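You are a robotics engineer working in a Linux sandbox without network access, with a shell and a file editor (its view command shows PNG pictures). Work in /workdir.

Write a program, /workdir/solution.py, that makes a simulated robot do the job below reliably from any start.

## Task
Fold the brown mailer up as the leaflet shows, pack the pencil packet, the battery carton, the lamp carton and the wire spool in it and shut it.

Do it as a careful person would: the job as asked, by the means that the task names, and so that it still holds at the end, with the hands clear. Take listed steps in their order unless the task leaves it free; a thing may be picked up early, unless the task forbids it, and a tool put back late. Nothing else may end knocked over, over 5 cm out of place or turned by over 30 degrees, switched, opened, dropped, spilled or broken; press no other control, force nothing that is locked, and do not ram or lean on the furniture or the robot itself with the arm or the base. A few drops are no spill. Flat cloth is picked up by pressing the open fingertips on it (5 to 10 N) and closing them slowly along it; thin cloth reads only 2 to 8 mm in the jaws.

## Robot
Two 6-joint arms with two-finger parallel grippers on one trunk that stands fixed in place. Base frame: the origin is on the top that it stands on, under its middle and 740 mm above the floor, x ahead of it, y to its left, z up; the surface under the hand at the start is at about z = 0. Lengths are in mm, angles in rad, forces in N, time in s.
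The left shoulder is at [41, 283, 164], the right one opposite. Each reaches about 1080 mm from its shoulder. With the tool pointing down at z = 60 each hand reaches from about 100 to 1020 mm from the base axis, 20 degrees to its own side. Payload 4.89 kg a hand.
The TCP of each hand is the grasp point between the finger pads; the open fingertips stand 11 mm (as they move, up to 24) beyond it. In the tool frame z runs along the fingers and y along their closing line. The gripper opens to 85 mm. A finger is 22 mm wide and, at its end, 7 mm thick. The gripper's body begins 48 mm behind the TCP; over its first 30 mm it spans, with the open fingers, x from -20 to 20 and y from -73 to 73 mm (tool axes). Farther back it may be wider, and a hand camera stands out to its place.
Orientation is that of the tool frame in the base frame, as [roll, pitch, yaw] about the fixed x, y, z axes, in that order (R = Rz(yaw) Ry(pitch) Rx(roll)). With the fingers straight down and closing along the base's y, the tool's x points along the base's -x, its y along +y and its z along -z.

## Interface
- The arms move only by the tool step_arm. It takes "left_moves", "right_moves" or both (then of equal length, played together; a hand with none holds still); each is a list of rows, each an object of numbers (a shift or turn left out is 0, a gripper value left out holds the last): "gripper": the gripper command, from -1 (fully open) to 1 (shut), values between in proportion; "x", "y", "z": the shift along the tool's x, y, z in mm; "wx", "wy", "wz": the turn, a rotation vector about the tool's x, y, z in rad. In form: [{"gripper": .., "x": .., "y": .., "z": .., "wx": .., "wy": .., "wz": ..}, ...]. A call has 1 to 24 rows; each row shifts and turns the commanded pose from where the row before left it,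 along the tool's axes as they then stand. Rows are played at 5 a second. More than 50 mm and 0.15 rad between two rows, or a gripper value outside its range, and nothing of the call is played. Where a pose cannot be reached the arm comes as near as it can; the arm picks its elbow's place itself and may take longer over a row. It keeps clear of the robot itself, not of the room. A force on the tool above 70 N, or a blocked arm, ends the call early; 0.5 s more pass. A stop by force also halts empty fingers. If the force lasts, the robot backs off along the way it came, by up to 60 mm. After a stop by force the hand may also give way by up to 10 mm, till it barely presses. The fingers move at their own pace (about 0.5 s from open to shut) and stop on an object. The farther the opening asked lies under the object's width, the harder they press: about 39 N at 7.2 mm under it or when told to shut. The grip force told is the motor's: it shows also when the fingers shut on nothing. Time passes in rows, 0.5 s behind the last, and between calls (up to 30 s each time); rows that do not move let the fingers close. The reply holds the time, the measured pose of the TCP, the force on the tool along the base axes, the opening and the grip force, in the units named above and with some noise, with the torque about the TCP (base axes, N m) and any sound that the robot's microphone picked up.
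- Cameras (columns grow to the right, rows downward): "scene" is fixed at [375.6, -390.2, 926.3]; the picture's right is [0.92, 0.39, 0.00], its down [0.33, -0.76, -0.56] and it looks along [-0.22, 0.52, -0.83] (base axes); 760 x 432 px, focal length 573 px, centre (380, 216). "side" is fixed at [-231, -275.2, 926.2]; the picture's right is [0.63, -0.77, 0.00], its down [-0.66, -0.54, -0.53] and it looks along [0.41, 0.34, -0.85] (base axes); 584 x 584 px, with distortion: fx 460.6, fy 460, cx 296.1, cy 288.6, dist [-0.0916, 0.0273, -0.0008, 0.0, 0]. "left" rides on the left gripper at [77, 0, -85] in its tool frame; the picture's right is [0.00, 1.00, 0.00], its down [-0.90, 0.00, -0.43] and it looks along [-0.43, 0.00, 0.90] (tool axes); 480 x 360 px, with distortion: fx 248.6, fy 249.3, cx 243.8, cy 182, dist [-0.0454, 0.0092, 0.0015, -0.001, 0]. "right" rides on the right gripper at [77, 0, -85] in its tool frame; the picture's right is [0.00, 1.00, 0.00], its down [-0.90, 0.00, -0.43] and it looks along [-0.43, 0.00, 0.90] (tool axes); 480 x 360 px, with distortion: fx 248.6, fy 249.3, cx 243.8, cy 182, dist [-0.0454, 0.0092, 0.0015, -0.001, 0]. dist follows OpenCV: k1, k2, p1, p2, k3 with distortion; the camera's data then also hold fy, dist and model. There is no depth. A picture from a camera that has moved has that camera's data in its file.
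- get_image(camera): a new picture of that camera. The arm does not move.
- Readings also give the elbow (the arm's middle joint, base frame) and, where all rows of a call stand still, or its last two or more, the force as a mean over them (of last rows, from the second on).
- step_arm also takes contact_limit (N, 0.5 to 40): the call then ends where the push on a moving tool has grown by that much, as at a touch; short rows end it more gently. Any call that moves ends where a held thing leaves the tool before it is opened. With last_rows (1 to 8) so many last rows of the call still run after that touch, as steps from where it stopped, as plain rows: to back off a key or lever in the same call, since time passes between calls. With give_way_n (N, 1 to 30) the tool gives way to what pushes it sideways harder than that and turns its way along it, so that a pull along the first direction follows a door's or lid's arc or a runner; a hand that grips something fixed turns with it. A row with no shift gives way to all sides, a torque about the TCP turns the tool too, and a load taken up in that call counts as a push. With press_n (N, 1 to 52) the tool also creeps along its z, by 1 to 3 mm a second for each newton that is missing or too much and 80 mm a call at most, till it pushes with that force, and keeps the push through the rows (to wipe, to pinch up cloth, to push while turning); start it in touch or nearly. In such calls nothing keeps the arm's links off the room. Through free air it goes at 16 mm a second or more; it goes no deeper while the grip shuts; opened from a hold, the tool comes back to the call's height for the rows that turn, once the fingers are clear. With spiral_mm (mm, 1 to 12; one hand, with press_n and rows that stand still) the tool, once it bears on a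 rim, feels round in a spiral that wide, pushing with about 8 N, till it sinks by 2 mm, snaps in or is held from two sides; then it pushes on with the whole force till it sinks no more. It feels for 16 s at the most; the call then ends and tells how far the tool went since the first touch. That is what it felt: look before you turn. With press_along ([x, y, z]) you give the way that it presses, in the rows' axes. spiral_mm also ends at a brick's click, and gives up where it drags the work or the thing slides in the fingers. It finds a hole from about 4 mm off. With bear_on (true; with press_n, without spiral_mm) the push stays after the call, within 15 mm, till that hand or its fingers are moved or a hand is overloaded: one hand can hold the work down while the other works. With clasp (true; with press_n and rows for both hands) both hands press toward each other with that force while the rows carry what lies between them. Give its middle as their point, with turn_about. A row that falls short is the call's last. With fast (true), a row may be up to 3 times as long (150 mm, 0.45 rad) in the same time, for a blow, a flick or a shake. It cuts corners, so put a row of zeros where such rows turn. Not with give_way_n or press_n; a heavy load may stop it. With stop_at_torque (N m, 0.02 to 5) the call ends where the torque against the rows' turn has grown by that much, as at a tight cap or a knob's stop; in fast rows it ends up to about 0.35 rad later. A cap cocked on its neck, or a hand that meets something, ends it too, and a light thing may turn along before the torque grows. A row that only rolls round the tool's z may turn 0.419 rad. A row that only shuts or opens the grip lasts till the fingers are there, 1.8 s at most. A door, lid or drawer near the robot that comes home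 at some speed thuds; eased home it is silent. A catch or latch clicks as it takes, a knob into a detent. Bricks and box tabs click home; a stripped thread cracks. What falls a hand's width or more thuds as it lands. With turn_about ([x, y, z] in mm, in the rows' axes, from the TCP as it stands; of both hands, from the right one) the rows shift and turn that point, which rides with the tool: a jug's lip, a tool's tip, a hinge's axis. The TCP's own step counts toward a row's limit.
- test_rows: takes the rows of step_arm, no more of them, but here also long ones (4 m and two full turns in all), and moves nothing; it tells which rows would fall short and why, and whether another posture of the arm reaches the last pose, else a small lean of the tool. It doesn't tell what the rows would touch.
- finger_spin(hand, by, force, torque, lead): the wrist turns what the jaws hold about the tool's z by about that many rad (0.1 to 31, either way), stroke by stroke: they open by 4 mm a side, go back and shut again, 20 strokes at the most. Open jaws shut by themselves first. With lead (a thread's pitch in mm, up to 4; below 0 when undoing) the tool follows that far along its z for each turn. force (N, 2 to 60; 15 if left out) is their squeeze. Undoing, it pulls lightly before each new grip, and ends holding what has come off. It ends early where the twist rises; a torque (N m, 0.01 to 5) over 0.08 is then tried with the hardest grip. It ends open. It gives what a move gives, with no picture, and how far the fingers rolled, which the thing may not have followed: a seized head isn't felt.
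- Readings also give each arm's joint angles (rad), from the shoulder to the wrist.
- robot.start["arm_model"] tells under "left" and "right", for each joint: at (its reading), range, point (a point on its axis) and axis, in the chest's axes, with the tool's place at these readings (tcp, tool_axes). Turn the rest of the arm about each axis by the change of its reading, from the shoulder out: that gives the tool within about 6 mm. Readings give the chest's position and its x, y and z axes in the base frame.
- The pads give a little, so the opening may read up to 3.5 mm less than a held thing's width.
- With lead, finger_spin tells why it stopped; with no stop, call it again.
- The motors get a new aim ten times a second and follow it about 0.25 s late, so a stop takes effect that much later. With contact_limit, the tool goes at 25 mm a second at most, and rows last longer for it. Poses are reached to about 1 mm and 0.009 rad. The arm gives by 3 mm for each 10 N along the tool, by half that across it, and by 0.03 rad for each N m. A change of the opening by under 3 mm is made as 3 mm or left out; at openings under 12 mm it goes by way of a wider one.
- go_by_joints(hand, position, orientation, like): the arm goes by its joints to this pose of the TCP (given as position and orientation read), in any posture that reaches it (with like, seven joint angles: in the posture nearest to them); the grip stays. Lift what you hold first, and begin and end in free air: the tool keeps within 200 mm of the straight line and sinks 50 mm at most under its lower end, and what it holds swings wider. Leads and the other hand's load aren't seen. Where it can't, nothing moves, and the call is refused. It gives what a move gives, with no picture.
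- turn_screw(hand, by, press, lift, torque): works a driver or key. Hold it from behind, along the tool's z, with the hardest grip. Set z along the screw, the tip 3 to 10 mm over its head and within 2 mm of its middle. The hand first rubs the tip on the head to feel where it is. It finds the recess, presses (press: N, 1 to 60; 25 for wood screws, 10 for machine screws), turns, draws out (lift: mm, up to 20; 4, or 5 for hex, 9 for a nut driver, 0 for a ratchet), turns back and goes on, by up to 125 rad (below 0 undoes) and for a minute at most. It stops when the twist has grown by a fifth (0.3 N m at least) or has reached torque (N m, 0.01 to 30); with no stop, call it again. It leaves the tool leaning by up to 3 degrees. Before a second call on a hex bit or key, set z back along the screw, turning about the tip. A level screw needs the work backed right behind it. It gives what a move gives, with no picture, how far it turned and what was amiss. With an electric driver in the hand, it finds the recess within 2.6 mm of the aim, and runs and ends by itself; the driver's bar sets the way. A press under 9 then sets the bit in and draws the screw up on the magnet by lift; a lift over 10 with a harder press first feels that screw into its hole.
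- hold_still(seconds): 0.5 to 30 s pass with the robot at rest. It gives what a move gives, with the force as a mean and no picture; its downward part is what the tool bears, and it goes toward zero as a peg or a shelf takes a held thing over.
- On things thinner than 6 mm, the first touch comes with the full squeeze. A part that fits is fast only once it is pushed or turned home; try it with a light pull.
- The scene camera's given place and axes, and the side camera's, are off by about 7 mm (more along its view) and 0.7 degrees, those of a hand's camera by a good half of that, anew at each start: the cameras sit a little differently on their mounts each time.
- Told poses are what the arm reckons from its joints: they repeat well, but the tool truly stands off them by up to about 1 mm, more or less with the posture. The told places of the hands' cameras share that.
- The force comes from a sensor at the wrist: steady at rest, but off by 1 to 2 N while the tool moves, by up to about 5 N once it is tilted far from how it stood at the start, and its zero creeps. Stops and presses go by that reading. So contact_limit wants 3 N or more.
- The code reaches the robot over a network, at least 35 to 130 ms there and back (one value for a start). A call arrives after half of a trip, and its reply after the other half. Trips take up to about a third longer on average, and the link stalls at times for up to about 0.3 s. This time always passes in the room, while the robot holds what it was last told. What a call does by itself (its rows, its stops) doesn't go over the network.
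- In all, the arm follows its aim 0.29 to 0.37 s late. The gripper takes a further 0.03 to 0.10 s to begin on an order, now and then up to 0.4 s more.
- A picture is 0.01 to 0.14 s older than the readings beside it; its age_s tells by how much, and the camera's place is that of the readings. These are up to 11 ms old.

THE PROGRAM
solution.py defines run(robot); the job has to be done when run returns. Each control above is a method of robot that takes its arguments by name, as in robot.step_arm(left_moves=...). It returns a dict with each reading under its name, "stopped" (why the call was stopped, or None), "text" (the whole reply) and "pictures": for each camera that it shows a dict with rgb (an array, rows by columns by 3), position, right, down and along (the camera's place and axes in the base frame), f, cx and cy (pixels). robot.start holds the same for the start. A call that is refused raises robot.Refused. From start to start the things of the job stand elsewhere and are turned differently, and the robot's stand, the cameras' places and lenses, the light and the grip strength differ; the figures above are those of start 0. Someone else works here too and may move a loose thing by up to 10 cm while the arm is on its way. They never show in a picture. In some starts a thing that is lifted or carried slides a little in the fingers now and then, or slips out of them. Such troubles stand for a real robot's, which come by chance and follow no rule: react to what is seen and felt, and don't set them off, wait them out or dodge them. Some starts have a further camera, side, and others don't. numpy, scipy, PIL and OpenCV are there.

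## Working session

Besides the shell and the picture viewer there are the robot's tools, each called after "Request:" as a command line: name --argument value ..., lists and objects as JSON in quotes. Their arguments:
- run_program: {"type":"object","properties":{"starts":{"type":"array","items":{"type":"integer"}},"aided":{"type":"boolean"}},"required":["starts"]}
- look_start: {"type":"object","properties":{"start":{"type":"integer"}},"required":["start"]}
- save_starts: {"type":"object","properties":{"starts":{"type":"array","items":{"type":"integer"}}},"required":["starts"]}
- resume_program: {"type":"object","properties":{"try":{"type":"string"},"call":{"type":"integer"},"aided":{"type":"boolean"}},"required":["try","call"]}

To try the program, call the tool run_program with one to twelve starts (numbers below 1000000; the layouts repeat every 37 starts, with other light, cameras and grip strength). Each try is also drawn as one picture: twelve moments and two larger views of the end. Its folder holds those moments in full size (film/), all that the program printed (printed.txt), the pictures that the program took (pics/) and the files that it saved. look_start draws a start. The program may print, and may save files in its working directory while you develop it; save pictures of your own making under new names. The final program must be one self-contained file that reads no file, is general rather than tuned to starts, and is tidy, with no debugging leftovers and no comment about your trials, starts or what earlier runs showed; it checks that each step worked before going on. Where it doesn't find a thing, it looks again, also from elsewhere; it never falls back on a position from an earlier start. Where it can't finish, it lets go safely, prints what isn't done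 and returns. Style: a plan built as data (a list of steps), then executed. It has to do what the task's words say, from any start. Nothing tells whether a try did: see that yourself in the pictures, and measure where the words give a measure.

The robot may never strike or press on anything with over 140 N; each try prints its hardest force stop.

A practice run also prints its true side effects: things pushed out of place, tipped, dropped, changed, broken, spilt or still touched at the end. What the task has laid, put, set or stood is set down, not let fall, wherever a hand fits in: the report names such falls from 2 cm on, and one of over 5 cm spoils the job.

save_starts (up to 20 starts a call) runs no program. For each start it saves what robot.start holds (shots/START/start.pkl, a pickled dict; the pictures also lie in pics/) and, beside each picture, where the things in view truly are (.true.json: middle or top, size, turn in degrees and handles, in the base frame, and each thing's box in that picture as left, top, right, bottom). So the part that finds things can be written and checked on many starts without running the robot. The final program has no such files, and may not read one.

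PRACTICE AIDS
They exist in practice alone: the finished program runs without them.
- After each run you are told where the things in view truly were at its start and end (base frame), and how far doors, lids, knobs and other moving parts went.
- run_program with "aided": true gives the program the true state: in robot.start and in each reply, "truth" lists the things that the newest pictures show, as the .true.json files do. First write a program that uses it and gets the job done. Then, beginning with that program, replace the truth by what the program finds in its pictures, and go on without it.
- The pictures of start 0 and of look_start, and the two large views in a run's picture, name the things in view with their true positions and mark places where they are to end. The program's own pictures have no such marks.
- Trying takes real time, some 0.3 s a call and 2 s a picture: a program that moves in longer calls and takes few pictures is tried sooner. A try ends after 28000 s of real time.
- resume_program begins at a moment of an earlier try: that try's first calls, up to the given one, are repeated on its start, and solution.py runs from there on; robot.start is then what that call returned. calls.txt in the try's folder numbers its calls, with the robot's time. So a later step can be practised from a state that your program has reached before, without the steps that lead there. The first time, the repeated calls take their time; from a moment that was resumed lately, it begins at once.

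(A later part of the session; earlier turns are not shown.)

View /workdir/tmp/a.png

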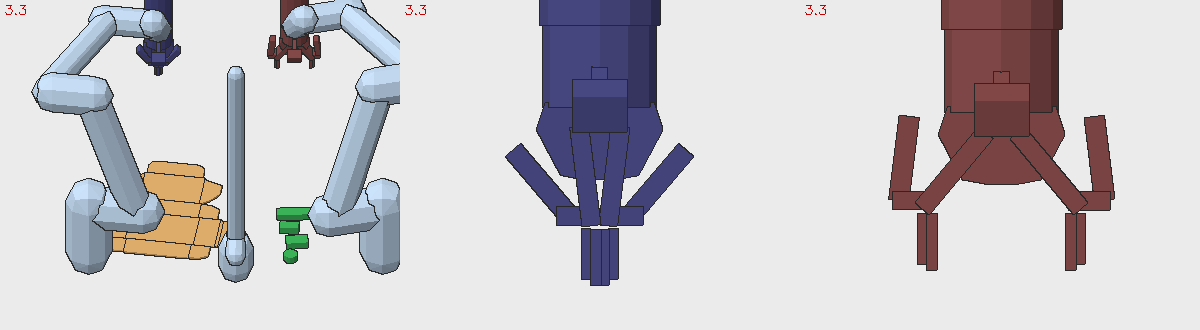

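```bash
cd /workdir && ls -la . dev runs && cat dev/localsim.py
```

```text
.:
total 44
drwxr-xr-x  8 agent agent 4096 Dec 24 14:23 .
drwxr-xr-x 22 root  root  4096 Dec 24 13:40 ..
drwxr-xr-x  2 agent agent 4096 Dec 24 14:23 dev
drwxr-xr-x  2 agent agent 4096 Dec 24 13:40 pics
drwxr-xr-x 10 agent agent 4096 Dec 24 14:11 runs
drwxr-xr-x 22 agent agent 4096 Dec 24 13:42 shots
-rw-r--r--  1 agent agent 4367 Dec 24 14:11 solution.py
drwxr-xr-x  3 agent agent 4096 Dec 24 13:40 start0
drwxr-xr-x  2 agent agent 4096 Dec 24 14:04 tmp

dev:
total 52
drwxr-xr-x 2 agent agent  4096 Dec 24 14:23 .
drwxr-xr-x 8 agent agent  4096 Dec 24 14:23 ..
-rwxr-xr-x 1 agent agent    59 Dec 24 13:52 L
-rw-r--r-- 1 agent agent  1530 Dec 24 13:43 base0.py
-rw-r--r-- 1 agent agent  3256 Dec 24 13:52 base1.py
-rw-r--r-- 1 agent agent   700 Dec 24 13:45 cam.py
-rw-r--r-- 1 agent agent  1835 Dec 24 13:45 kin.py
-rw-r--r-- 1 agent agent 19265 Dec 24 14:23 localsim.py
-rw-r--r-- 1 agent agent   710 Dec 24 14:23 t0.py

runs:
total 40
drwxr-xr-x 10 agent agent 4096 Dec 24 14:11 .
drwxr-xr-x  8 agent agent 4096 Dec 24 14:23 ..
drwxr-xr-x  4 agent agent 4096 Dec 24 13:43 002_start0
drwxr-xr-x  4 agent agent 4096 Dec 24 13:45 003_start2
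drwxr-xr-x  4 agent agent 4096 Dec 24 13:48 004_start2
drwxr-xr-x  4 agent agent 4096 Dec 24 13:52 005_start2
drwxr-xr-x  4 agent agent 4096 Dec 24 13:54 006_start2
drwxr-xr-x  4 agent agent 4096 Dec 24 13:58 007_start2
drwxr-xr-x  4 agent agent 4096 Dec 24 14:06 008_start15
drwxr-xr-x  4 agent agent 4096 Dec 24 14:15 009_start2
import numpy as np, mujoco, pickle, cv2, json, glob
from scipy.spatial.transform import Rotation as Rot
from scipy.spatial import ConvexHull
from kin import Arm, rv
H=('left','right')
def mir(P): return [(u,-v) for u,v in P]
def rect(u0,u1,v0,v1): return [(u0,v0),(u1,v0),(u1,v1),(u0,v1)]
FE=[(-62,94.5),(-62,146),(-64,148),(-103,148),(-116,124),(-117.5,94.5)]
BE=[(63,95),(63,146),(65,148.5),(105,148.5),(118.5,125),(120,95)]
WG=[(125.5,87),(128,98),(141,115),(158,129),(175,139.5),(211,139.5),(230,87)]
# name,parent,hinge point,axis,polygon,length
PAN=[('front wall','base',(-59,0),(0,1),rect(-119.5,-59,-93,93),186),
     ('back wall','base',(59.3,0),(0,-1),rect(59.3,122.4,-93.5,93.5),187),
     ('lid','back wall',(122.4,0),(0,-1),rect(122.4,237,-87,87),172),
     ('tuck flap','lid',(237,0),(0,-1),[(237,-80),(270,-80),(284,-74),(291,-58),(291,58),(284,74),(270,80),(237,80)],160)]
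for n,s in (('left',1),('right',-1)):
    f=(lambda P:P) if s>0 else mir
    PAN+=[(n+' front ear','front wall',(-90,s*94.5),(s,0),f(FE),56),(n+' back ear','back wall',(91,s*95),(s,0),f(BE),56),
      (n+' lid wing','lid',(178,s*87),(s,0),f(WG),105),(n+' outer wall','base',(0,s*98.2),(s,0),f(rect(-60,60,98.2,161)),118),
      (n+' wall top',n+' outer wall',(0,s*161),(s,0),f(rect(-56,56,161,168.5)),112),
      (n+' inner wall',n+' wall top',(0,s*168.5),(s,0),f([(-56,168.5),(56,168.5),(54,228.5),(-54,228.5)]),112)]
ITEMS={'pencil packet':((94,32,17),(215,-165),-87,.03),'battery carton':((53,30,19),(153,-153),-95,.045),'lamp carton':((60,36,18),(90,-175),-84,.015),'wire spool':((40,40,19),(25,-157),-90,.02)}
def S(a): return ' '.join('%.6g'%x for x in np.ravel(a))
def M(a): return S(np.array(a,float)/1000)
def xml(x,y,psi,kf):
    assets=[]
    def geom(n,poly,o):
        V=[(u-o[0],v-o[1],z) for u,v in poly for z in (-1.5,1.5)]
        area=ConvexHull(np.array(poly)).volume
        P=np.array(poly)
        if len(poly)==4 and abs(np.ptp(P[:,0])*np.ptp(P[:,1])-area)<1:
            c=P.mean(0)-o; g=f'type="box" pos="{M([c[0],c[1],0])}" size="{M([np.ptp(P[:,0])/2,np.ptp(P[:,1])/2,1.5])}"'
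        else:
            assets.append(f'<mesh name="{n}" vertex="{M(V)}"/>'); g=f'type="mesh" mesh="{n}"'
        return f'<geom name="{n}" {g} mass="{area*0.46e-6}" rgba=".75 .58 .36 1" contype="1" conaffinity="7"/>'
    def kids(p,o):
        t=''
        for n,par,h,a,poly,L in PAN:
            if par==p:
                k=0.38*L/1000*kf
                t+=f'<body name="{n}" pos="{M([h[0]-o[0],h[1]-o[1],0])}"><joint name="{n}" axis="{a[0]} {a[1]} 0" stiffness="{k}" damping="{k*0.03}" frictionloss="{k*0.175}" solreffriction="0.004 1" solimpfriction="0.999 0.9999 0.001" armature="2e-5" range="-100 170" solreflimit="0.004 1" solimplimit="0.99 0.999 0.001"/>'+geom(n,poly,np.array(h))+kids(n,h)+'</body>'
        return t
    q=Rot.from_rotvec([0,0,np.radians(psi)]).as_quat()[[3,0,1,2]]
    card=f'<body name="base" pos="{M([x,y,1.5])}" quat="{S(q)}"><freejoint/>'+geom('base',rect(-59,59.3,-98.2,98.2),np.zeros(2))+kids('base',(0,0))+'</body>'
    g='';eq='';act=''
    assets.append('<mesh name="palm" vertex="%s"/>'%M([(sx*15,sy*yy,z) for sx in(1,-1) for sy in(1,-1) for yy,z in((36,-98),(42,-80),(26,-50),(10,-47))]))
    for i,h in enumerate(H):
        c=f'contype="{8<<i}" conaffinity="1" priority="1" friction="0.7" rgba="{.25+.2*i} .25 {.45-.2*i} 1" mass="0.02"'
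        fing=''
        for s,sn in((1,'a'),(-1,'b')):
            fing+=f'<body name="{h}{sn}" gravcomp="1"><joint name="{h}{sn}" type="slide" axis="0 {s} 0" range="0 0.0426" armature="0.3" damping="60"/>'
            for gn,sz in(('pad',(11,3.75,18.75)),('brk',(8,3,17)),('fol',(14,14,6))): fing+=f'<geom name="{h} {gn}{sn}" type="box" size="{M(sz)}" {c}/>'
            fing+='</body>'
            for gn,sz in(('lnk',(19,6,33)),('cpl',(12,6.5,28))): fing+=f'<geom name="{h} {gn}{sn}" type="box" size="{M(sz)}" {c}/>'
        g+=f'''<body name="{h}m" mocap="true" pos="0 0 {1+i}"/><body name="{h}f" pos="0 0 {1+i}" gravcomp="1"><freejoint/><inertial pos="0 0 0" mass="20" diaginertia="1 1 1"/>
<body name="{h}g" gravcomp="1"><joint name="{h}x" type="slide" axis="1 0 0" stiffness="6700" damping="150" armature="0.5"/><joint name="{h}y" type="slide" axis="0 1 0" stiffness="6700" damping="150" armature="0.5"/><joint name="{h}z" type="slide" axis="0 0 1" stiffness="3300" damping="110" armature="0.5"/>
<geom name="{h} body" type="cylinder" size="0.038 0.03" pos="0 0 -0.125" {c}/><geom name="{h} wrist" type="cylinder" size="0.04 0.07" pos="0 0 -0.22" {c}/><geom name="{h} palm" type="mesh" mesh="palm" {c}/>
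<geom name="{h} rear" type="box" size="0.0125 0.018 0.021" pos="-0.0425 0 -0.101" {c}/><geom name="{h} cam" type="box" size="0.014 0.018 0.013" pos="0.081 0 -0.096" euler="0 -25 0" {c}/><geom name="{h} stalk" type="box" size="0.02 0.005 0.005" pos="0.053 0 -0.109" euler="0 -25 0" {c}/>{fing}</body></body>'''
        eq+=f'<weld body1="{h}m" body2="{h}f" solref="0.01 1" solimp="0.99 0.999 0.001"/><joint joint1="{h}a" joint2="{h}b" solref="0.004 1"/>'
        act+=f'<position name="{h}" joint="{h}a" kp="21600" forcerange="-78 78"/>'
    for n,s in(('left',1),('right',-1)):
        eq+=f'<joint name="{n}0" joint1="{n} outer wall" polycoef="1.5708 0 0 0 0" active="false" solref="0.02 1"/><joint name="{n}1" joint1="{n} wall top" polycoef="1.5708 0 0 0 0" active="false" solref="0.02 1"/><joint name="{n}2" joint1="{n} inner wall" polycoef="1.5708 0 0 0 0" active="false" solref="0.02 1"/>'
    it=''
    for n,(sz,p,yaw,m) in ITEMS.items():
        sh=f'type="cylinder" size="0.02 0.0095"' if 'spool' in n else f'type="box" size="{M(np.array(sz)/2)}"'
        it+=f'<body name="{n}" pos="{M([p[0],p[1],sz[2]/2])}" euler="0 0 {yaw}"><freejoint/><geom name="{n}" {sh} mass="{m}" condim="4" contype="1" conaffinity="7" rgba=".2 .6 .3 1"/></body>'
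    return f'''<mujoco><option timestep="0.001" integrator="implicitfast" cone="elliptic" impratio="5"><flag midphase="disable" multiccd="enable"/></option>
<default><geom friction="0.42" solref="0.003 1" solimp="0.998 0.9999 0.0005"/></default><asset>{''.join(assets)}</asset>
<worldbody><geom name="table" type="plane" size="1 1 1" contype="2" conaffinity="24"/>{card}{g}{it}</worldbody><equality>{eq}</equality><actuator>{act}</actuator></mujoco>'''
def segd(a,b,c,d):
    u,v,w=b-a,d-c,a-c; A,B,C,Dd,E=u@u+1e-9,u@v,v@v+1e-9,u@w,v@w; den=A*C-B*B
    s=np.clip((B*E-C*Dd)/den,0,1) if den>1e-6 else 0.
    t=np.clip((B*s+E)/C,0,1); s=np.clip((B*t-Dd)/A,0,1)
    return np.linalg.norm(w+s*u-t*v)
def caps(arm,q,h):
    p,R,P,A=arm.fk(q); n=(P[1]-P[0]); n/=np.linalg.norm(n); T=lambda *l:p+R@np.array(l,float)
    e=P[2]-131*n; w2=(P[5]-P[4])/100
    return {'base':(P[0]-[0,0,164],P[0]+[0,0,20],66),'shoulder':(P[0],P[1]+20*n,60),'upper':(P[1],P[2],50),'elbow':(e+20*n,e+140*n,55),'fore':(e,P[3],38),
     'w1':(P[3]-20*n,P[3]+120*n,40),'w2':(P[4]-20*w2,P[4]+100*w2,40),'w3':(P[5]-20*R[:,2],T(0,0,-125),40),'cam':(T(80,-5,-97),T(80,5,-97),21),'rear':(T(-38,0,-110),T(-38,0,-92),20),
     'knuck':(T(0,-48,-68),T(0,48,-68),20),'fing':(T(0,0,-50),T(0,0,10),14)}
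POLE={'pole':(np.array([0,0,80.]),np.array([-110,0,800.]),24),'polebase':(np.array([0,0,0.]),np.array([0,0,60.]),50),'bracket':(np.array([-70,0,90.]),np.array([30,0,90.]),28)}
def leaflets():
    L=[]
    for f in sorted(glob.glob('/workdir/shots/*/pics/000_side.true.json')):
        for t in json.load(open(f))['things']:
            if t['name']=='mailer leaflet': L.append((*t['centre'][:2],np.radians(t['yaw']+90)))
    return np.array(L)
LEAF=leaflets()
def leafd(P):
    d=P[:,None,:2]-LEAF[None,:,:2]; c,s=np.cos(LEAF[:,2]),np.sin(LEAF[:,2]); u=d[...,0]*c+d[...,1]*s; v=-d[...,0]*s+d[...,1]*c; z=P[:,2:3]
    t=np.clip(((u+96)*96+z*265)/(96**2+265**2),0,1); du=u+96-96*t; dz=z-265*t
    inside=(du>0)&(z<265)
    return np.hypot(np.where(inside,0,np.hypot(du,dz)),np.maximum(abs(v)-210,0)).min(1)
SELF=[(a,b) for a in('w2','w3','cam','rear','knuck','fing') for b in('base','shoulder','upper')]+[('w1','base'),('w1','shoulder'),('cam','fore'),('w3','fore'),('cam','w1')]
def clearance(arms,q):
    C={h:caps(arms[h],q[h],h) for h in H}; out={}
    def put(k,v,n):
        if v<out.get(k,(1e9,))[0]: out[k]=(v,n)
    for a,(p,r,ra) in C['left'].items():
        for b,(s,t,rb) in C['right'].items():
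            if np.abs(p+r-s-t).max()<900: put('arms',segd(p,r,s,t)-ra-rb,a+'-'+b)
    for h in H:
        c=C[h]
        for a,b in SELF: put('self',segd(*c[a][:2],*c[b][:2])-c[a][2]-c[b][2],h[0]+':'+a+'-'+b)
        for a,(p,r,ra) in c.items():
            if a in('base','shoulder'): continue
            for b,(s,t,rb) in POLE.items(): put('pole',segd(p,r,s,t)-ra-rb,h[0]+':'+a)
            put('leaf',leafd(np.linspace(p,r,5)).min()-ra,h[0]+':'+a)
            if a not in('fing','knuck'): put('table',min(p[2],r[2])-ra,h[0]+':'+a)
            for pt in(p,r): put('shelf',np.hypot(max(405-pt[0],0),max(650-pt[2],0))-ra,h[0]+':'+a)
        mg=np.degrees(arms[h].margin(q[h])); put('joint',mg.min(),h[0]+':'+str(mg.argmin()))
        put('wrist',np.degrees(min(abs(q[h][4]),np.pi-abs(q[h][4]))),h[0])
    return out
LIM=dict(arms=25,self=20,pole=20,leaf=15,table=15,shelf=20,joint=4,wrist=15)
class Refused(Exception): pass
class LocalRobot:
    Refused=Refused
    def __init__(s,x,y,psi,start=0,kf=1,seed=None,err=0,check=True):
        s.m=m=mujoco.MjModel.from_xml_string(xml(x,y,psi,kf)); s.d=d=mujoco.MjData(m); s.check=check
        st=pickle.load(open(f'/workdir/shots/{start}/start.pkl','rb')); s.rng=np.random.default_rng(seed)
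        s.arms={h:Arm(st['arm_model'][h]) for h in H}; s.q={h:s.arms[h].at.copy() for h in H}
        s.cmd={h:(np.array(st[h+'_position']),Rot.from_euler('xyz',st[h+'_orientation']).as_matrix()) for h in H}
        s.act={h:s.cmd[h] for h in H}; s.gap={h:85.2 for h in H}; s.gapa=dict(s.gap); s.err=err; s.off={h:s.rng.uniform(-1,1,3)*err for h in H}
        s.J={n:m.joint(n) for n,*_ in PAN}; s.adr=np.array([j.qposadr[0] for j in s.J.values()]); s.smax=np.zeros(len(PAN)); s.frames=[]; s.touch={}; s.worst={}; s.sound=[]; s.film=None; s.peak={h:0 for h in H}
        for h in H:
            a=m.body(h+'f').jntadr[0]; a=m.jnt_qposadr[a]; d.qpos[a:a+3]=(s.cmd[h][0]+s.off[h])/1000; d.qpos[a+3:a+7]=Rot.from_matrix(s.cmd[h][1]).as_quat()[[3,0,1,2]]
            d.joint(h+'a').qpos=d.joint(h+'b').qpos=0.0426
        s.w0={h:-1 for h in H}; s.tick(s.cmd); s.start=s.reply(); s.start['arm_model']=st['arm_model']; s.start['pictures']={}
    def shape(s,h):
        w=s.d.joint(h+'a').qpos[0]*2000
        if abs(w-s.w0[h])<0.05: return
        s.w0[h]=w; m=s.m; dy=37-(85.4-w)/2; jz=-77.8+np.sqrt(57.5**2-dy*dy); tip=jz+44.5; jy=13.2+dy
        an=np.radians(-7+46*(85.4-w)/85.4); top=np.array([30.6+31.8*np.cos(an),-83.8+31.8*np.sin(an)])
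        for sg,n in((1,'a'),(-1,'b')):
            for g,p in(('pad',(3.75,tip-18.75)),('brk',(10.3,tip-21)),('fol',(16,jz-2))): m.geom(f'{h} {g}{n}').pos=np.array([0,sg*p[0],p[1]])/1000
            for g,a,b in(('lnk',np.array([13.2,-77.8]),np.array([jy,jz])),('cpl',top,np.array([jy+18,jz-6.5]))):
                c=(a+b)/2; t=-sg*np.arctan2(*(b-a)); G=m.geom(f'{h} {g}{n}'); G.pos=np.array([0,sg*c[0],c[1]])/1000; G.quat=[np.cos(t/2),np.sin(t/2),0,0]
        m.geom_sameframe[:]=0
    def force(s,h):
        d=s.d; return s.act[h][1]@np.array([d.joint(h+'x').qpos[0]*6700,d.joint(h+'y').qpos[0]*6700,d.joint(h+'z').qpos[0]*3300])
    def tick(s,aim):
        m,d=s.m,s.d
        for i,h in enumerate(H):
            p,R=s.act[h]; e=R.T@aim[h][1]; w=np.array([e[2,1]-e[1,2],e[0,2]-e[2,0],e[1,0]-e[0,1]])/2
            s.act[h]=(p+(aim[h][0]-p)*0.09,R@rv(w*0.09)); d.mocap_pos[i]=(s.act[h][0]+s.off[h])/1000; mujoco.mju_mat2Quat(d.mocap_quat[i],s.act[h][1].ravel())
            s.gapa[h]+=np.clip(s.gap[h]-s.gapa[h],-1.7,1.7); d.ctrl[i]=(s.gapa[h] if s.gapa[h]>0.1 else -7)/2000; s.shape(h)
        mujoco.mj_step(m,d,10)
        th=np.degrees(d.qpos[s.adr]); sp=np.degrees(m.qpos_spring[s.adr]); Y=30.7+0.613*s.smax
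        f=th-sp>Y; new=np.where(f,th-Y,sp); over=new>s.smax; new=np.where(over,(th-30.7)/1.613,new); new=np.where(f,np.maximum(new,sp),sp)
        new=np.minimum(new,th+np.maximum(Y/2,30)); s.smax=np.maximum(s.smax,new); m.qpos_spring[s.adr]=np.radians(new)
        for n,sg in(('left',1),('right',-1)):
            if not d.eq_active[m.equality(n+'0').id] and d.joint(n+' inner wall').qpos[0]+d.joint(n+' wall top').qpos[0]>2.9:
                b=d.body(n+' inner wall'); B=d.body('base'); t=B.xmat.reshape(3,3).T@(b.xpos+b.xmat.reshape(3,3)@[0,sg*.06,0]-B.xpos)*1000
                if abs(sg*t[1]-90.7)<1.5 and abs(d.joint(n+' outer wall').qpos[0]-1.57)<0.1:
                    for k in '012': d.eq_active[m.equality(n+k).id]=1
                    s.sound.append('a click')
        if round(d.time*100)%5==0:
            for h in H: s.peak[h]=max(s.peak[h],np.linalg.norm(s.force(h)))
            for g1,g2 in d.contact.geom:
                a,b=m.geom(g1).name,m.geom(g2).name
                if (m.geom_contype[g1]>=8)!=(m.geom_contype[g2]>=8):
                    if m.geom_contype[g2]>=8: a,b=b,a
                    s.touch.setdefault(b,set()).add(a[0]+a.split()[1][:3])
        if s.film is not None and round(d.time*100)%20==0: s.film.append(s.snap())
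    def snap(s): return (s.d.time,s.d.geom_xpos.copy(),s.d.geom_xmat.copy(),dict(s.q))
    def angles(s): return {n:np.degrees(s.d.qpos[j.qposadr[0]]) for n,j in s.J.items()}
    def truth(s):
        T=[]
        for n,b in [('brown mailer','base')]+[(n,n) for n in ITEMS]:
            B=s.d.body(b); R=B.xmat.reshape(3,3)
            T.append(dict(name=n,centre=list(B.xpos*1000),yaw=np.degrees(np.arctan2(R[1,0],R[0,0]))-(90 if b=='base' else 0),tilt=np.degrees(np.arccos(min(1,R[2,2])))))
        return T+[dict(name='brown mailer '+n,now=a) for n,a in s.angles().items()]
    def reply(s,stopped=None):
        r=dict(stopped=stopped,clock=s.d.time,truth=s.truth(),text='\n'.join('sound: '+x for x in s.sound),pictures={}); s.sound=[]
        for h in H:
            B=s.d.body(h+'g'); r[h+'_position']=list(B.xpos*1000-s.off[h]); r[h+'_orientation']=list(Rot.from_matrix(B.xmat.reshape(3,3)).as_euler('xyz'))
            r[h+'_force']=list(s.force(h)); r[h+'_gripper_width']=s.d.joint(h+'a').qpos[0]*2000; r[h+'_finger_force']=abs(s.d.actuator_force[H.index(h)])/2
        return r
    def kin(s):
        for h in H:
            s.q[h],e=s.arms[h].ik(*s.cmd[h],s.q[h])
            if e>0.003: s.worst['IK']=(-1,h)
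        for k,v in clearance(s.arms,s.q).items():
            if v[0]<s.worst.get(k,(LIM[k],))[0]: s.worst[k]=v
    def step_arm(s,left_moves=None,right_moves=None,contact_limit=None):
        rows=dict(left=left_moves,right=right_moves); n=max(len(r or []) for r in rows.values()); assert 1<=n<=24 and all(r is None or len(r)==n for r in rows.values())
        f0={h:s.force(h) for h in H}; stopped=None
        for i in range(n):
            a=dict(s.cmd); dl={}
            for h in H:
                r=rows[h][i] if rows[h] else {}
                t=np.array([r.get(k,0) for k in 'xyz']); w=np.array([r.get(k,0) for k in('wx','wy','wz')]); assert t@t<=2500.1 and w@w<=0.02251,(t,w)
                dl[h]=(a[h][1]@t,w)
                if 'gripper' in r: assert -1<=r['gripper']<=1; s.gap[h]=(1-r['gripper'])*42.6
            N=20 if not contact_limit else max(20,int(max(np.linalg.norm(dl[h][0]) for h in H)*4))
            for k in range(1,N+1):
                s.cmd={h:(a[h][0]+dl[h][0]*k/N,a[h][1]@rv(dl[h][1]*k/N)) for h in H}; s.tick(s.cmd)
                for h in H:
                    if contact_limit and rows[h] and np.linalg.norm(s.force(h)-f0[h])>contact_limit:
                        stopped=f'stopped in row {i+1}: the force on the tool changed by as much as was asked'; f=s.force(h)-f0[h]
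                        s.cmd[h]=(s.d.body(h+'g').xpos*1000-s.off[h]-f/np.linalg.norm(f)*0.3,s.cmd[h][1])
                    if np.linalg.norm(s.force(h))>70: stopped='stopped: force above 70 N'
                if stopped: break
            if s.check and any(np.abs(dl[h][0]).max()+np.abs(dl[h][1]).max()>0 for h in H): s.kin()
            if stopped: break
        for k in range(70): s.tick(s.cmd)
        return s.reply(stopped)
    def hold_still(s,seconds):
        for k in range(int(seconds*100)): s.tick(s.cmd)
        return s.reply()
    def get_image(s,camera): return dict(truth=s.truth(),pictures={},stopped=None,text='')
    def report(s):
        t=' '.join(f"{k}<{','.join(sorted(v))}>" for k,v in s.touch.items()); w=' '.join(f'{k}={v[0]:.0f}({v[1]})' for k,v in s.worst.items()); pk='F%.0f/%.0f'%tuple(s.peak.values())
        s.touch={}; s.worst={}; s.peak={h:0 for h in H}; return pk+' '+t+('  !! '+w if w else '')
    def save(s): return pickle.dumps(({k:v for k,v in s.__dict__.items() if k not in('J','film')}))
    @staticmethod
    def load(b):
        s=LocalRobot.__new__(LocalRobot); s.__dict__.update(pickle.loads(b)); s.J={n:s.m.joint(n) for n,*_ in PAN}; s.film=None; s.start=dict(s.start,**s.reply()); return s
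    def draw(s,snap,at,az,el,scale=1.1,W=400,Hh=330,arms=False):
        t,X,R,q=snap; m=s.m; az,el=np.radians(az),np.radians(el)
        f=-np.array([np.cos(az)*np.cos(el),np.sin(az)*np.cos(el),np.sin(el)]); r=np.cross(f,[0,0,1]); r/=np.linalg.norm(r); C=np.array([r,np.cross(f,r),f])
        im=np.full((Hh,W,3),235,np.uint8); zb=np.full((Hh,W),1e9); ids=np.zeros((Hh,W),int); objs=[]
        ring=np.array([(np.cos(a),np.sin(a)) for a in np.arange(12)*np.pi/6])
        for g in range(1,m.ngeom):
            sz=m.geom_size[g]
            if m.geom_type[g]==6: V=np.array([(a,b,c) for a in(1,-1) for b in(1,-1) for c in(1,-1)])*sz
            elif m.geom_type[g]==5: V=np.array([(*(p*sz[0]),c*sz[1]) for p in ring for c in(1,-1)])
            else: k=m.geom_dataid[g]; V=m.mesh_vert[m.mesh_vertadr[k]:m.mesh_vertadr[k]+m.mesh_vertnum[k]]
            objs.append(((V@R[g].reshape(3,3).T+X[g])*1000,m.geom_rgba[g][:3]*255))
        if arms:
            ico=np.array([(a,b,c) for a in(1,0,-1) for b in(1,0,-1) for c in(1,0,-1) if a or b or c],float); ico/=np.linalg.norm(ico,axis=1)[:,None]
            for h in H:
                for n,(a,b,rr) in list(caps(s.arms[h],q[h],h).items())[:7]+list(POLE.items()): objs.append((np.vstack([a+ico*rr,b+ico*rr]),np.array([170,190,210])))
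        for k,(V,col) in enumerate(objs):
            P=(V-at)@C.T*scale+[W/2,Hh/2,0]; E=ConvexHull(P).equations
            x0,y0=np.maximum(np.floor(P.min(0)[:2]).astype(int),0); x1,y1=np.minimum(np.ceil(P.max(0)[:2]).astype(int),[W,Hh])
            if x1<=x0 or y1<=y0: continue
            mask=np.zeros((Hh,W),np.uint8); cv2.fillConvexPoly(mask,cv2.convexHull((P[:,:2]*16).astype(np.int32)),1,shift=4)
            E=np.unique(E[E[:,2]<-0.02].round(5),axis=0); xx,yy=np.meshgrid(np.arange(x0,x1),np.arange(y0,y1))
            Z=-(xx[...,None]*E[:,0]+yy[...,None]*E[:,1]+E[:,3])/E[:,2]; i=Z.argmax(-1); z=Z.max(-1); sl=np.s_[y0:y1,x0:x1]
            ok=(mask[sl]>0)&(z<zb[sl]); zb[sl][ok]=z[ok]; ids[sl][ok]=k+1; im[sl][ok]=np.clip((0.75+0.45*(E[:,:3]@[-.4,-.6,-.7]))[i][ok][:,None]*col,0,255)
        im[1:][ids[1:]!=ids[:-1]]=40; im[:,1:][ids[:,1:]!=ids[:,:-1]]=40
        cv2.putText(im,'%.1f'%t,(4,14),0,.45,(200,0,0)); return im[:,:,::-1]
```

```bash
cd /workdir && cat dev/base1.py dev/cam.py dev/kin.py; cat solution.py | tail -60
```

```text
import numpy as np, cv2, pickle
from scipy.spatial.transform import Rotation as Rot
np.set_printoptions(precision=1,suppress=True,linewidth=200)
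LOG=open('log.txt','w')
def log(*a): print(*a,file=LOG,flush=True)
def rpy(o): return Rot.from_euler('xyz',o).as_matrix()
def rv(w): return Rot.from_rotvec(w).as_matrix()
def pose(r,h): return np.array(r[h+'_position'],float), rpy(r[h+'_orientation'])
def frame(z,y):
    z=np.array(z,float); z/=np.linalg.norm(z); y=np.array(y,float); y-=z*(y@z); y/=np.linalg.norm(y)
    return np.column_stack([np.cross(y,z),y,z])
def framex(z,x):
    z=np.array(z,float); return frame(z,np.cross(z,x))
def camR(along,down):
    a=np.array(along,float); a/=np.linalg.norm(a); d=np.array(down,float); d-=a*(d@a); d/=np.linalg.norm(d)
    C=np.column_stack([np.cross(d,a),d,a])
    Ct=np.column_stack([[0,1,0],[-0.9035,0,-0.4286],[-0.4286,0,0.9035]])
    return Rot.from_matrix(C@Ct.T).as_matrix()
D=frame([0,0,-1],[0,1,0])
def interp(p0,R0,p1,R1,step=45,turn=0.14):
    w=Rot.from_matrix(R0.T@R1).as_rotvec()
    n=int(max(1,np.ceil(np.linalg.norm(p1-p0)/step),np.ceil(np.linalg.norm(w)/turn)))
    return [(p0+(p1-p0)*(i+1)/n,R0@rv(w*(i+1)/n)) for i in range(n)]
def row(a,b):
    d=a[1].T@(b[0]-a[0]); w=Rot.from_matrix(a[1].T@b[1]).as_rotvec()
    return {k:float(v) for k,v in zip(('x','y','z','wx','wy','wz'),np.r_[d,w])}
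class B:
    def __init__(s,robot):
        s.robot=robot; s.r=robot.start; s.cmd={h:pose(s.r,h) for h in ('left','right')}; s.useCmd=True
    def path(s,h,way,grip=None,step=45,turn=0.14,**kw):
        cur=s.cmd[h] if s.useCmd else pose(s.r,h); P=[cur]
        for p,R in way: P+=interp(*P[-1],np.array(p,float),R,step,turn)
        rows=[row(a,b) for a,b in zip(P,P[1:])]
        if grip is not None: rows[0]['gripper']=grip
        for i in range(0,len(rows),24):
            s.r=s.robot.step_arm(**{h+'_moves':rows[i:i+24]},**kw)
            if s.r['stopped']: break
        s.cmd[h]=pose(s.r,h) if s.r['stopped'] else P[-1]
        s.rep(h,P[-1]); return s.r
    def rep(s,h,T=None):
        p1,R1=pose(s.r,h)
        log(f"{s.r['clock']:.1f}",h[0],'p',p1,'err',None if T is None else (p1-T[0]),None if T is None else np.degrees(Rot.from_matrix(R1@T[1].T).as_rotvec()),'FL',np.array(s.r['left_force']),'FR',np.array(s.r['right_force']),'w',s.r[h+'_gripper_width'],(s.r['stopped'] or '')[:60],[l for l in s.r['text'].split('\n') if 'sound' in l or 'hear' in l] or '')
    def go(s,h,p,R,grip=None,**kw): return s.path(h,[(p,R)],grip,**kw)
    def pic(s,cam,name=None):
        r=s.robot.get_image(camera=cam)
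        if name:
            pickle.dump(r,open(name+'.pkl','wb')); cv2.imwrite(name+'.png',r['pictures'][cam]['rgb'][:,:,::-1])
        T={t['name']:t for t in r.get('truth',[])}
        m=T.get('brown mailer')
        log('   PIC',name,(m['centre'],m['yaw'],m['tilt']) if m else '',{''.join(w[0] for w in n.split()[2:]) if len(n.split())>3 else 'lid':t['now'] for n,t in T.items() if 'now' in t and 'mailer' in n and abs(t['now'])>0.5})
        s.T=T
        return r
class Box:
    def __init__(s,x,y,psi):
        s.o=np.array([x,y,0.]); s.R=rv([0,0,np.radians(psi)])
    def p(s,u,v,z): return s.o+s.R@np.array([u,v,z],float)
    def d(s,u,v,z): return s.R@np.array([u,v,z],float)
import numpy as np, cv2, pickle
def project(c,P):
    P=np.asarray(P,float)-c['position']; z=P@c['along']; x=P@c['right']/z; y=P@c['down']/z
    if 'dist' in c:
        k1,k2,p1,p2,k3=c['dist']; r=x*x+y*y; g=1+r*(k1+r*(k2+r*k3))
        x,y=x*g+2*p1*x*y+p2*(r+2*x*x), y*g+p1*(r+2*y*y)+2*p2*x*y
    return np.stack([c['cx']+c['f']*x,c['cy']+c.get('fy',c['f'])*y],-1),z
def ortho(c,o,psi,u0,u1,v0,v1,s=2,z=3):
    U,V=np.meshgrid(np.arange(u1,u0,-1/s),np.arange(v1,v0,-1/s),indexing='ij')
    P=np.stack([o[0]+U*np.cos(psi)-V*np.sin(psi),o[1]+U*np.sin(psi)+V*np.cos(psi),0*U+z],-1)
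    px,d=project(c,P); px=px.astype(np.float32)
    return cv2.remap(c['rgb'],px[...,0],px[...,1],cv2.INTER_CUBIC),px,d
import numpy as np, pickle
from scipy.spatial.transform import Rotation as Rot
def rv(w):
    t=np.sqrt(w@w)
    if t<1e-12: return np.eye(3)
    k=w/t; K=np.array([[0,-k[2],k[1]],[k[2],0,-k[0]],[-k[1],k[0],0]])
    return np.eye(3)+np.sin(t)*K+(1-np.cos(t))*K@K
IDX=[0,1,3,4,5,6]
class Arm:
    def __init__(s,m,chest=(0,0,164)):
        s.at=np.array(m['at'])[IDX]; s.rng=np.array(m['range'])[IDX]
        s.pt=np.array(m['point'])[IDX]+chest; s.ax=np.array(m['axis'])[IDX]; s.ax/=np.linalg.norm(s.ax,axis=1)[:,None]
        s.tcp=np.array(m['tcp'])+chest; s.R=Rot.from_matrix(np.array(m['tool_axes']).T).as_matrix()
    def fk(s,q):
        R=np.eye(3);t=np.zeros(3);P=[];A=[]
        for i in range(6):
            P.append(R@s.pt[i]+t);A.append(R@s.ax[i])
            Q=rv(s.ax[i]*(q[i]-s.at[i])); t=R@(s.pt[i]-Q@s.pt[i])+t; R=R@Q
        return R@s.tcp+t,R@s.R,np.array(P),np.array(A)
    def ik(s,p,R,q,it=60):
        q=np.array(q,float)
        for k in range(it):
            p1,R1,P,A=s.fk(q); e=np.r_[(p-p1)/300,Rot.from_matrix(R@R1.T).as_rotvec()]
            if e@e<1e-9: break
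            J=np.vstack([np.cross(A,p1-P).T/300,A.T])
            d=np.linalg.solve(J.T@J+1e-4*np.eye(6),J.T@e); m=abs(d).max()
            q+=d*min(1,0.3/m)
        return q,np.sqrt(e@e)
    def margin(s,q): return np.minimum(q-s.rng[:,0],s.rng[:,1]-q)
if __name__=='__main__':
    d=pickle.load(open('/workdir/shots/0/start.pkl','rb'))
    np.set_printoptions(precision=2,suppress=True)
    D=np.diag([-1.,1,-1])
    for h in ('left','right'):
        a=Arm(d['arm_model'][h])
        for p in [(100,200,10),(50,200,10),(0,200,10),(100,280,10),(200,200,10),(200,100,10),(300,100,10),(30,-150,10)]:
            q,e=a.ik(np.array(p,float),D,a.at)
            print(h,p,q,round(e,4),a.margin(q).min().round(2),a.fk(q)[2][2:].round(0).tolist())
    Ct=np.column_stack([[0,1,0],[-0.9035,0,-0.4286],[-0.4286,0,0.9035]])
    return Rot.from_matrix(C@Ct.T).as_matrix()
D=frame([0,0,-1],[0,1,0])
def interp(p0,R0,p1,R1,step=45,turn=0.14):
    w=Rot.from_matrix(R0.T@R1).as_rotvec()
    n=int(max(1,np.ceil(np.linalg.norm(p1-p0)/step),np.ceil(np.linalg.norm(w)/turn)))
    return [(p0+(p1-p0)*(i+1)/n,R0@rv(w*(i+1)/n)) for i in range(n)]
def row(a,b):
    d=a[1].T@(b[0]-a[0]); w=Rot.from_matrix(a[1].T@b[1]).as_rotvec()
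    return {k:float(v) for k,v in zip(('x','y','z','wx','wy','wz'),np.r_[d,w])}
class B:
    def __init__(s,robot):
        s.robot=robot; s.r=robot.start; s.cmd={h:pose(s.r,h) for h in ('left','right')}; s.useCmd=True
    def path(s,h,way,grip=None,step=45,turn=0.14,**kw):
        cur=s.cmd[h] if s.useCmd else pose(s.r,h); P=[cur]
        for p,R in way: P+=interp(*P[-1],np.array(p,float),R,step,turn)
        rows=[row(a,b) for a,b in zip(P,P[1:])]
        if grip is not None: rows[0]['gripper']=grip
        for i in range(0,len(rows),24):
            s.r=s.robot.step_arm(**{h+'_moves':rows[i:i+24]},**kw)
            if s.r['stopped']: break
        s.cmd[h]=pose(s.r,h) if s.r['stopped'] else P[-1]
        s.rep(h,P[-1]); return s.r
    def rep(s,h,T=None):
        p1,R1=pose(s.r,h)
        log(f"{s.r['clock']:.1f}",h[0],'p',p1,'err',None if T is None else (p1-T[0]),None if T is None else np.degrees(Rot.from_matrix(R1@T[1].T).as_rotvec()),'FL',np.array(s.r['left_force']),'FR',np.array(s.r['right_force']),'w',s.r[h+'_gripper_width'],(s.r['stopped'] or '')[:60],[l for l in s.r['text'].split('\n') if 'sound' in l or 'hear' in l] or '')
    def go(s,h,p,R,grip=None,**kw): return s.path(h,[(p,R)],grip,**kw)
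    def pic(s,cam,name=None):
        r=s.robot.get_image(camera=cam)
        if name:
            pickle.dump(r,open(name+'.pkl','wb')); cv2.imwrite(name+'.png',r['pictures'][cam]['rgb'][:,:,::-1])
        T={t['name']:t for t in r.get('truth',[])}
        m=T.get('brown mailer')
        log('   PIC',name,(m['centre'],m['yaw'],m['tilt']) if m else '',{''.join(w[0] for w in n.split()[2:]) if len(n.split())>3 else 'lid':t['now'] for n,t in T.items() if 'now' in t and 'mailer' in n and abs(t['now'])>0.5})
        s.T=T
        return r
class Box:
    def __init__(s,x,y,psi):
        s.o=np.array([x,y,0.]); s.R=rv([0,0,np.radians(psi)])
    def p(s,u,v,z): return s.o+s.R@np.array([u,v,z],float)
    def d(s,u,v,z): return s.R@np.array([u,v,z],float)
def run(robot):
    b=B(robot); X=Box(159,208,-8.8)
    def tip(v,z,al=90,side=1):
        al=np.radians(al); zz=np.array([0,np.cos(al),-np.sin(al)]); R=framex(zz,[0,-1,-0.01])
        return X.p(*(np.array([190,v,z])-24*zz+side*11*R[:,0])),X.R@R
    def arc(a,r,al,side=1): a=np.radians(a); return tip(-87-r*np.cos(a)-side*1.5*np.sin(a),1.5+r*np.sin(a)-side*1.5*np.cos(a),al,side)
    def tr(s=''):
        log(s,[t['now'] for t in b.r['truth'] if t['name'].endswith('right lid wing')])
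    b.pic('right')
    b.path('right',[tip(-150,80,90),tip(-70,80,90,-1),tip(-70,40,90,-1)],step=20);tr()
    for a in (70,45,20,0):
        W=[tip(-70,40,90,-1)]+[arc(x,40,90,-1) for x in np.arange(90,a-1,-5)]
        b.path('right',W,step=12); tr('at')
        b.path('right',W[::-1],step=15); tr('rest')
    b.path('right',[tip(-70,80,90,-1),tip(-150,80,90),tip(-150,18,45)],step=20);tr()
    for a in (90,120,180):
        W=[tip(-150,18,45),tip(-125,18,45)]+[arc(x,42,max(45,min(90,x-10))) for x in np.arange(30,a+1,7.5)]
        b.path('right',W,step=12); tr('at')
        b.path('right',W[::-1],step=15); tr('rest')
```

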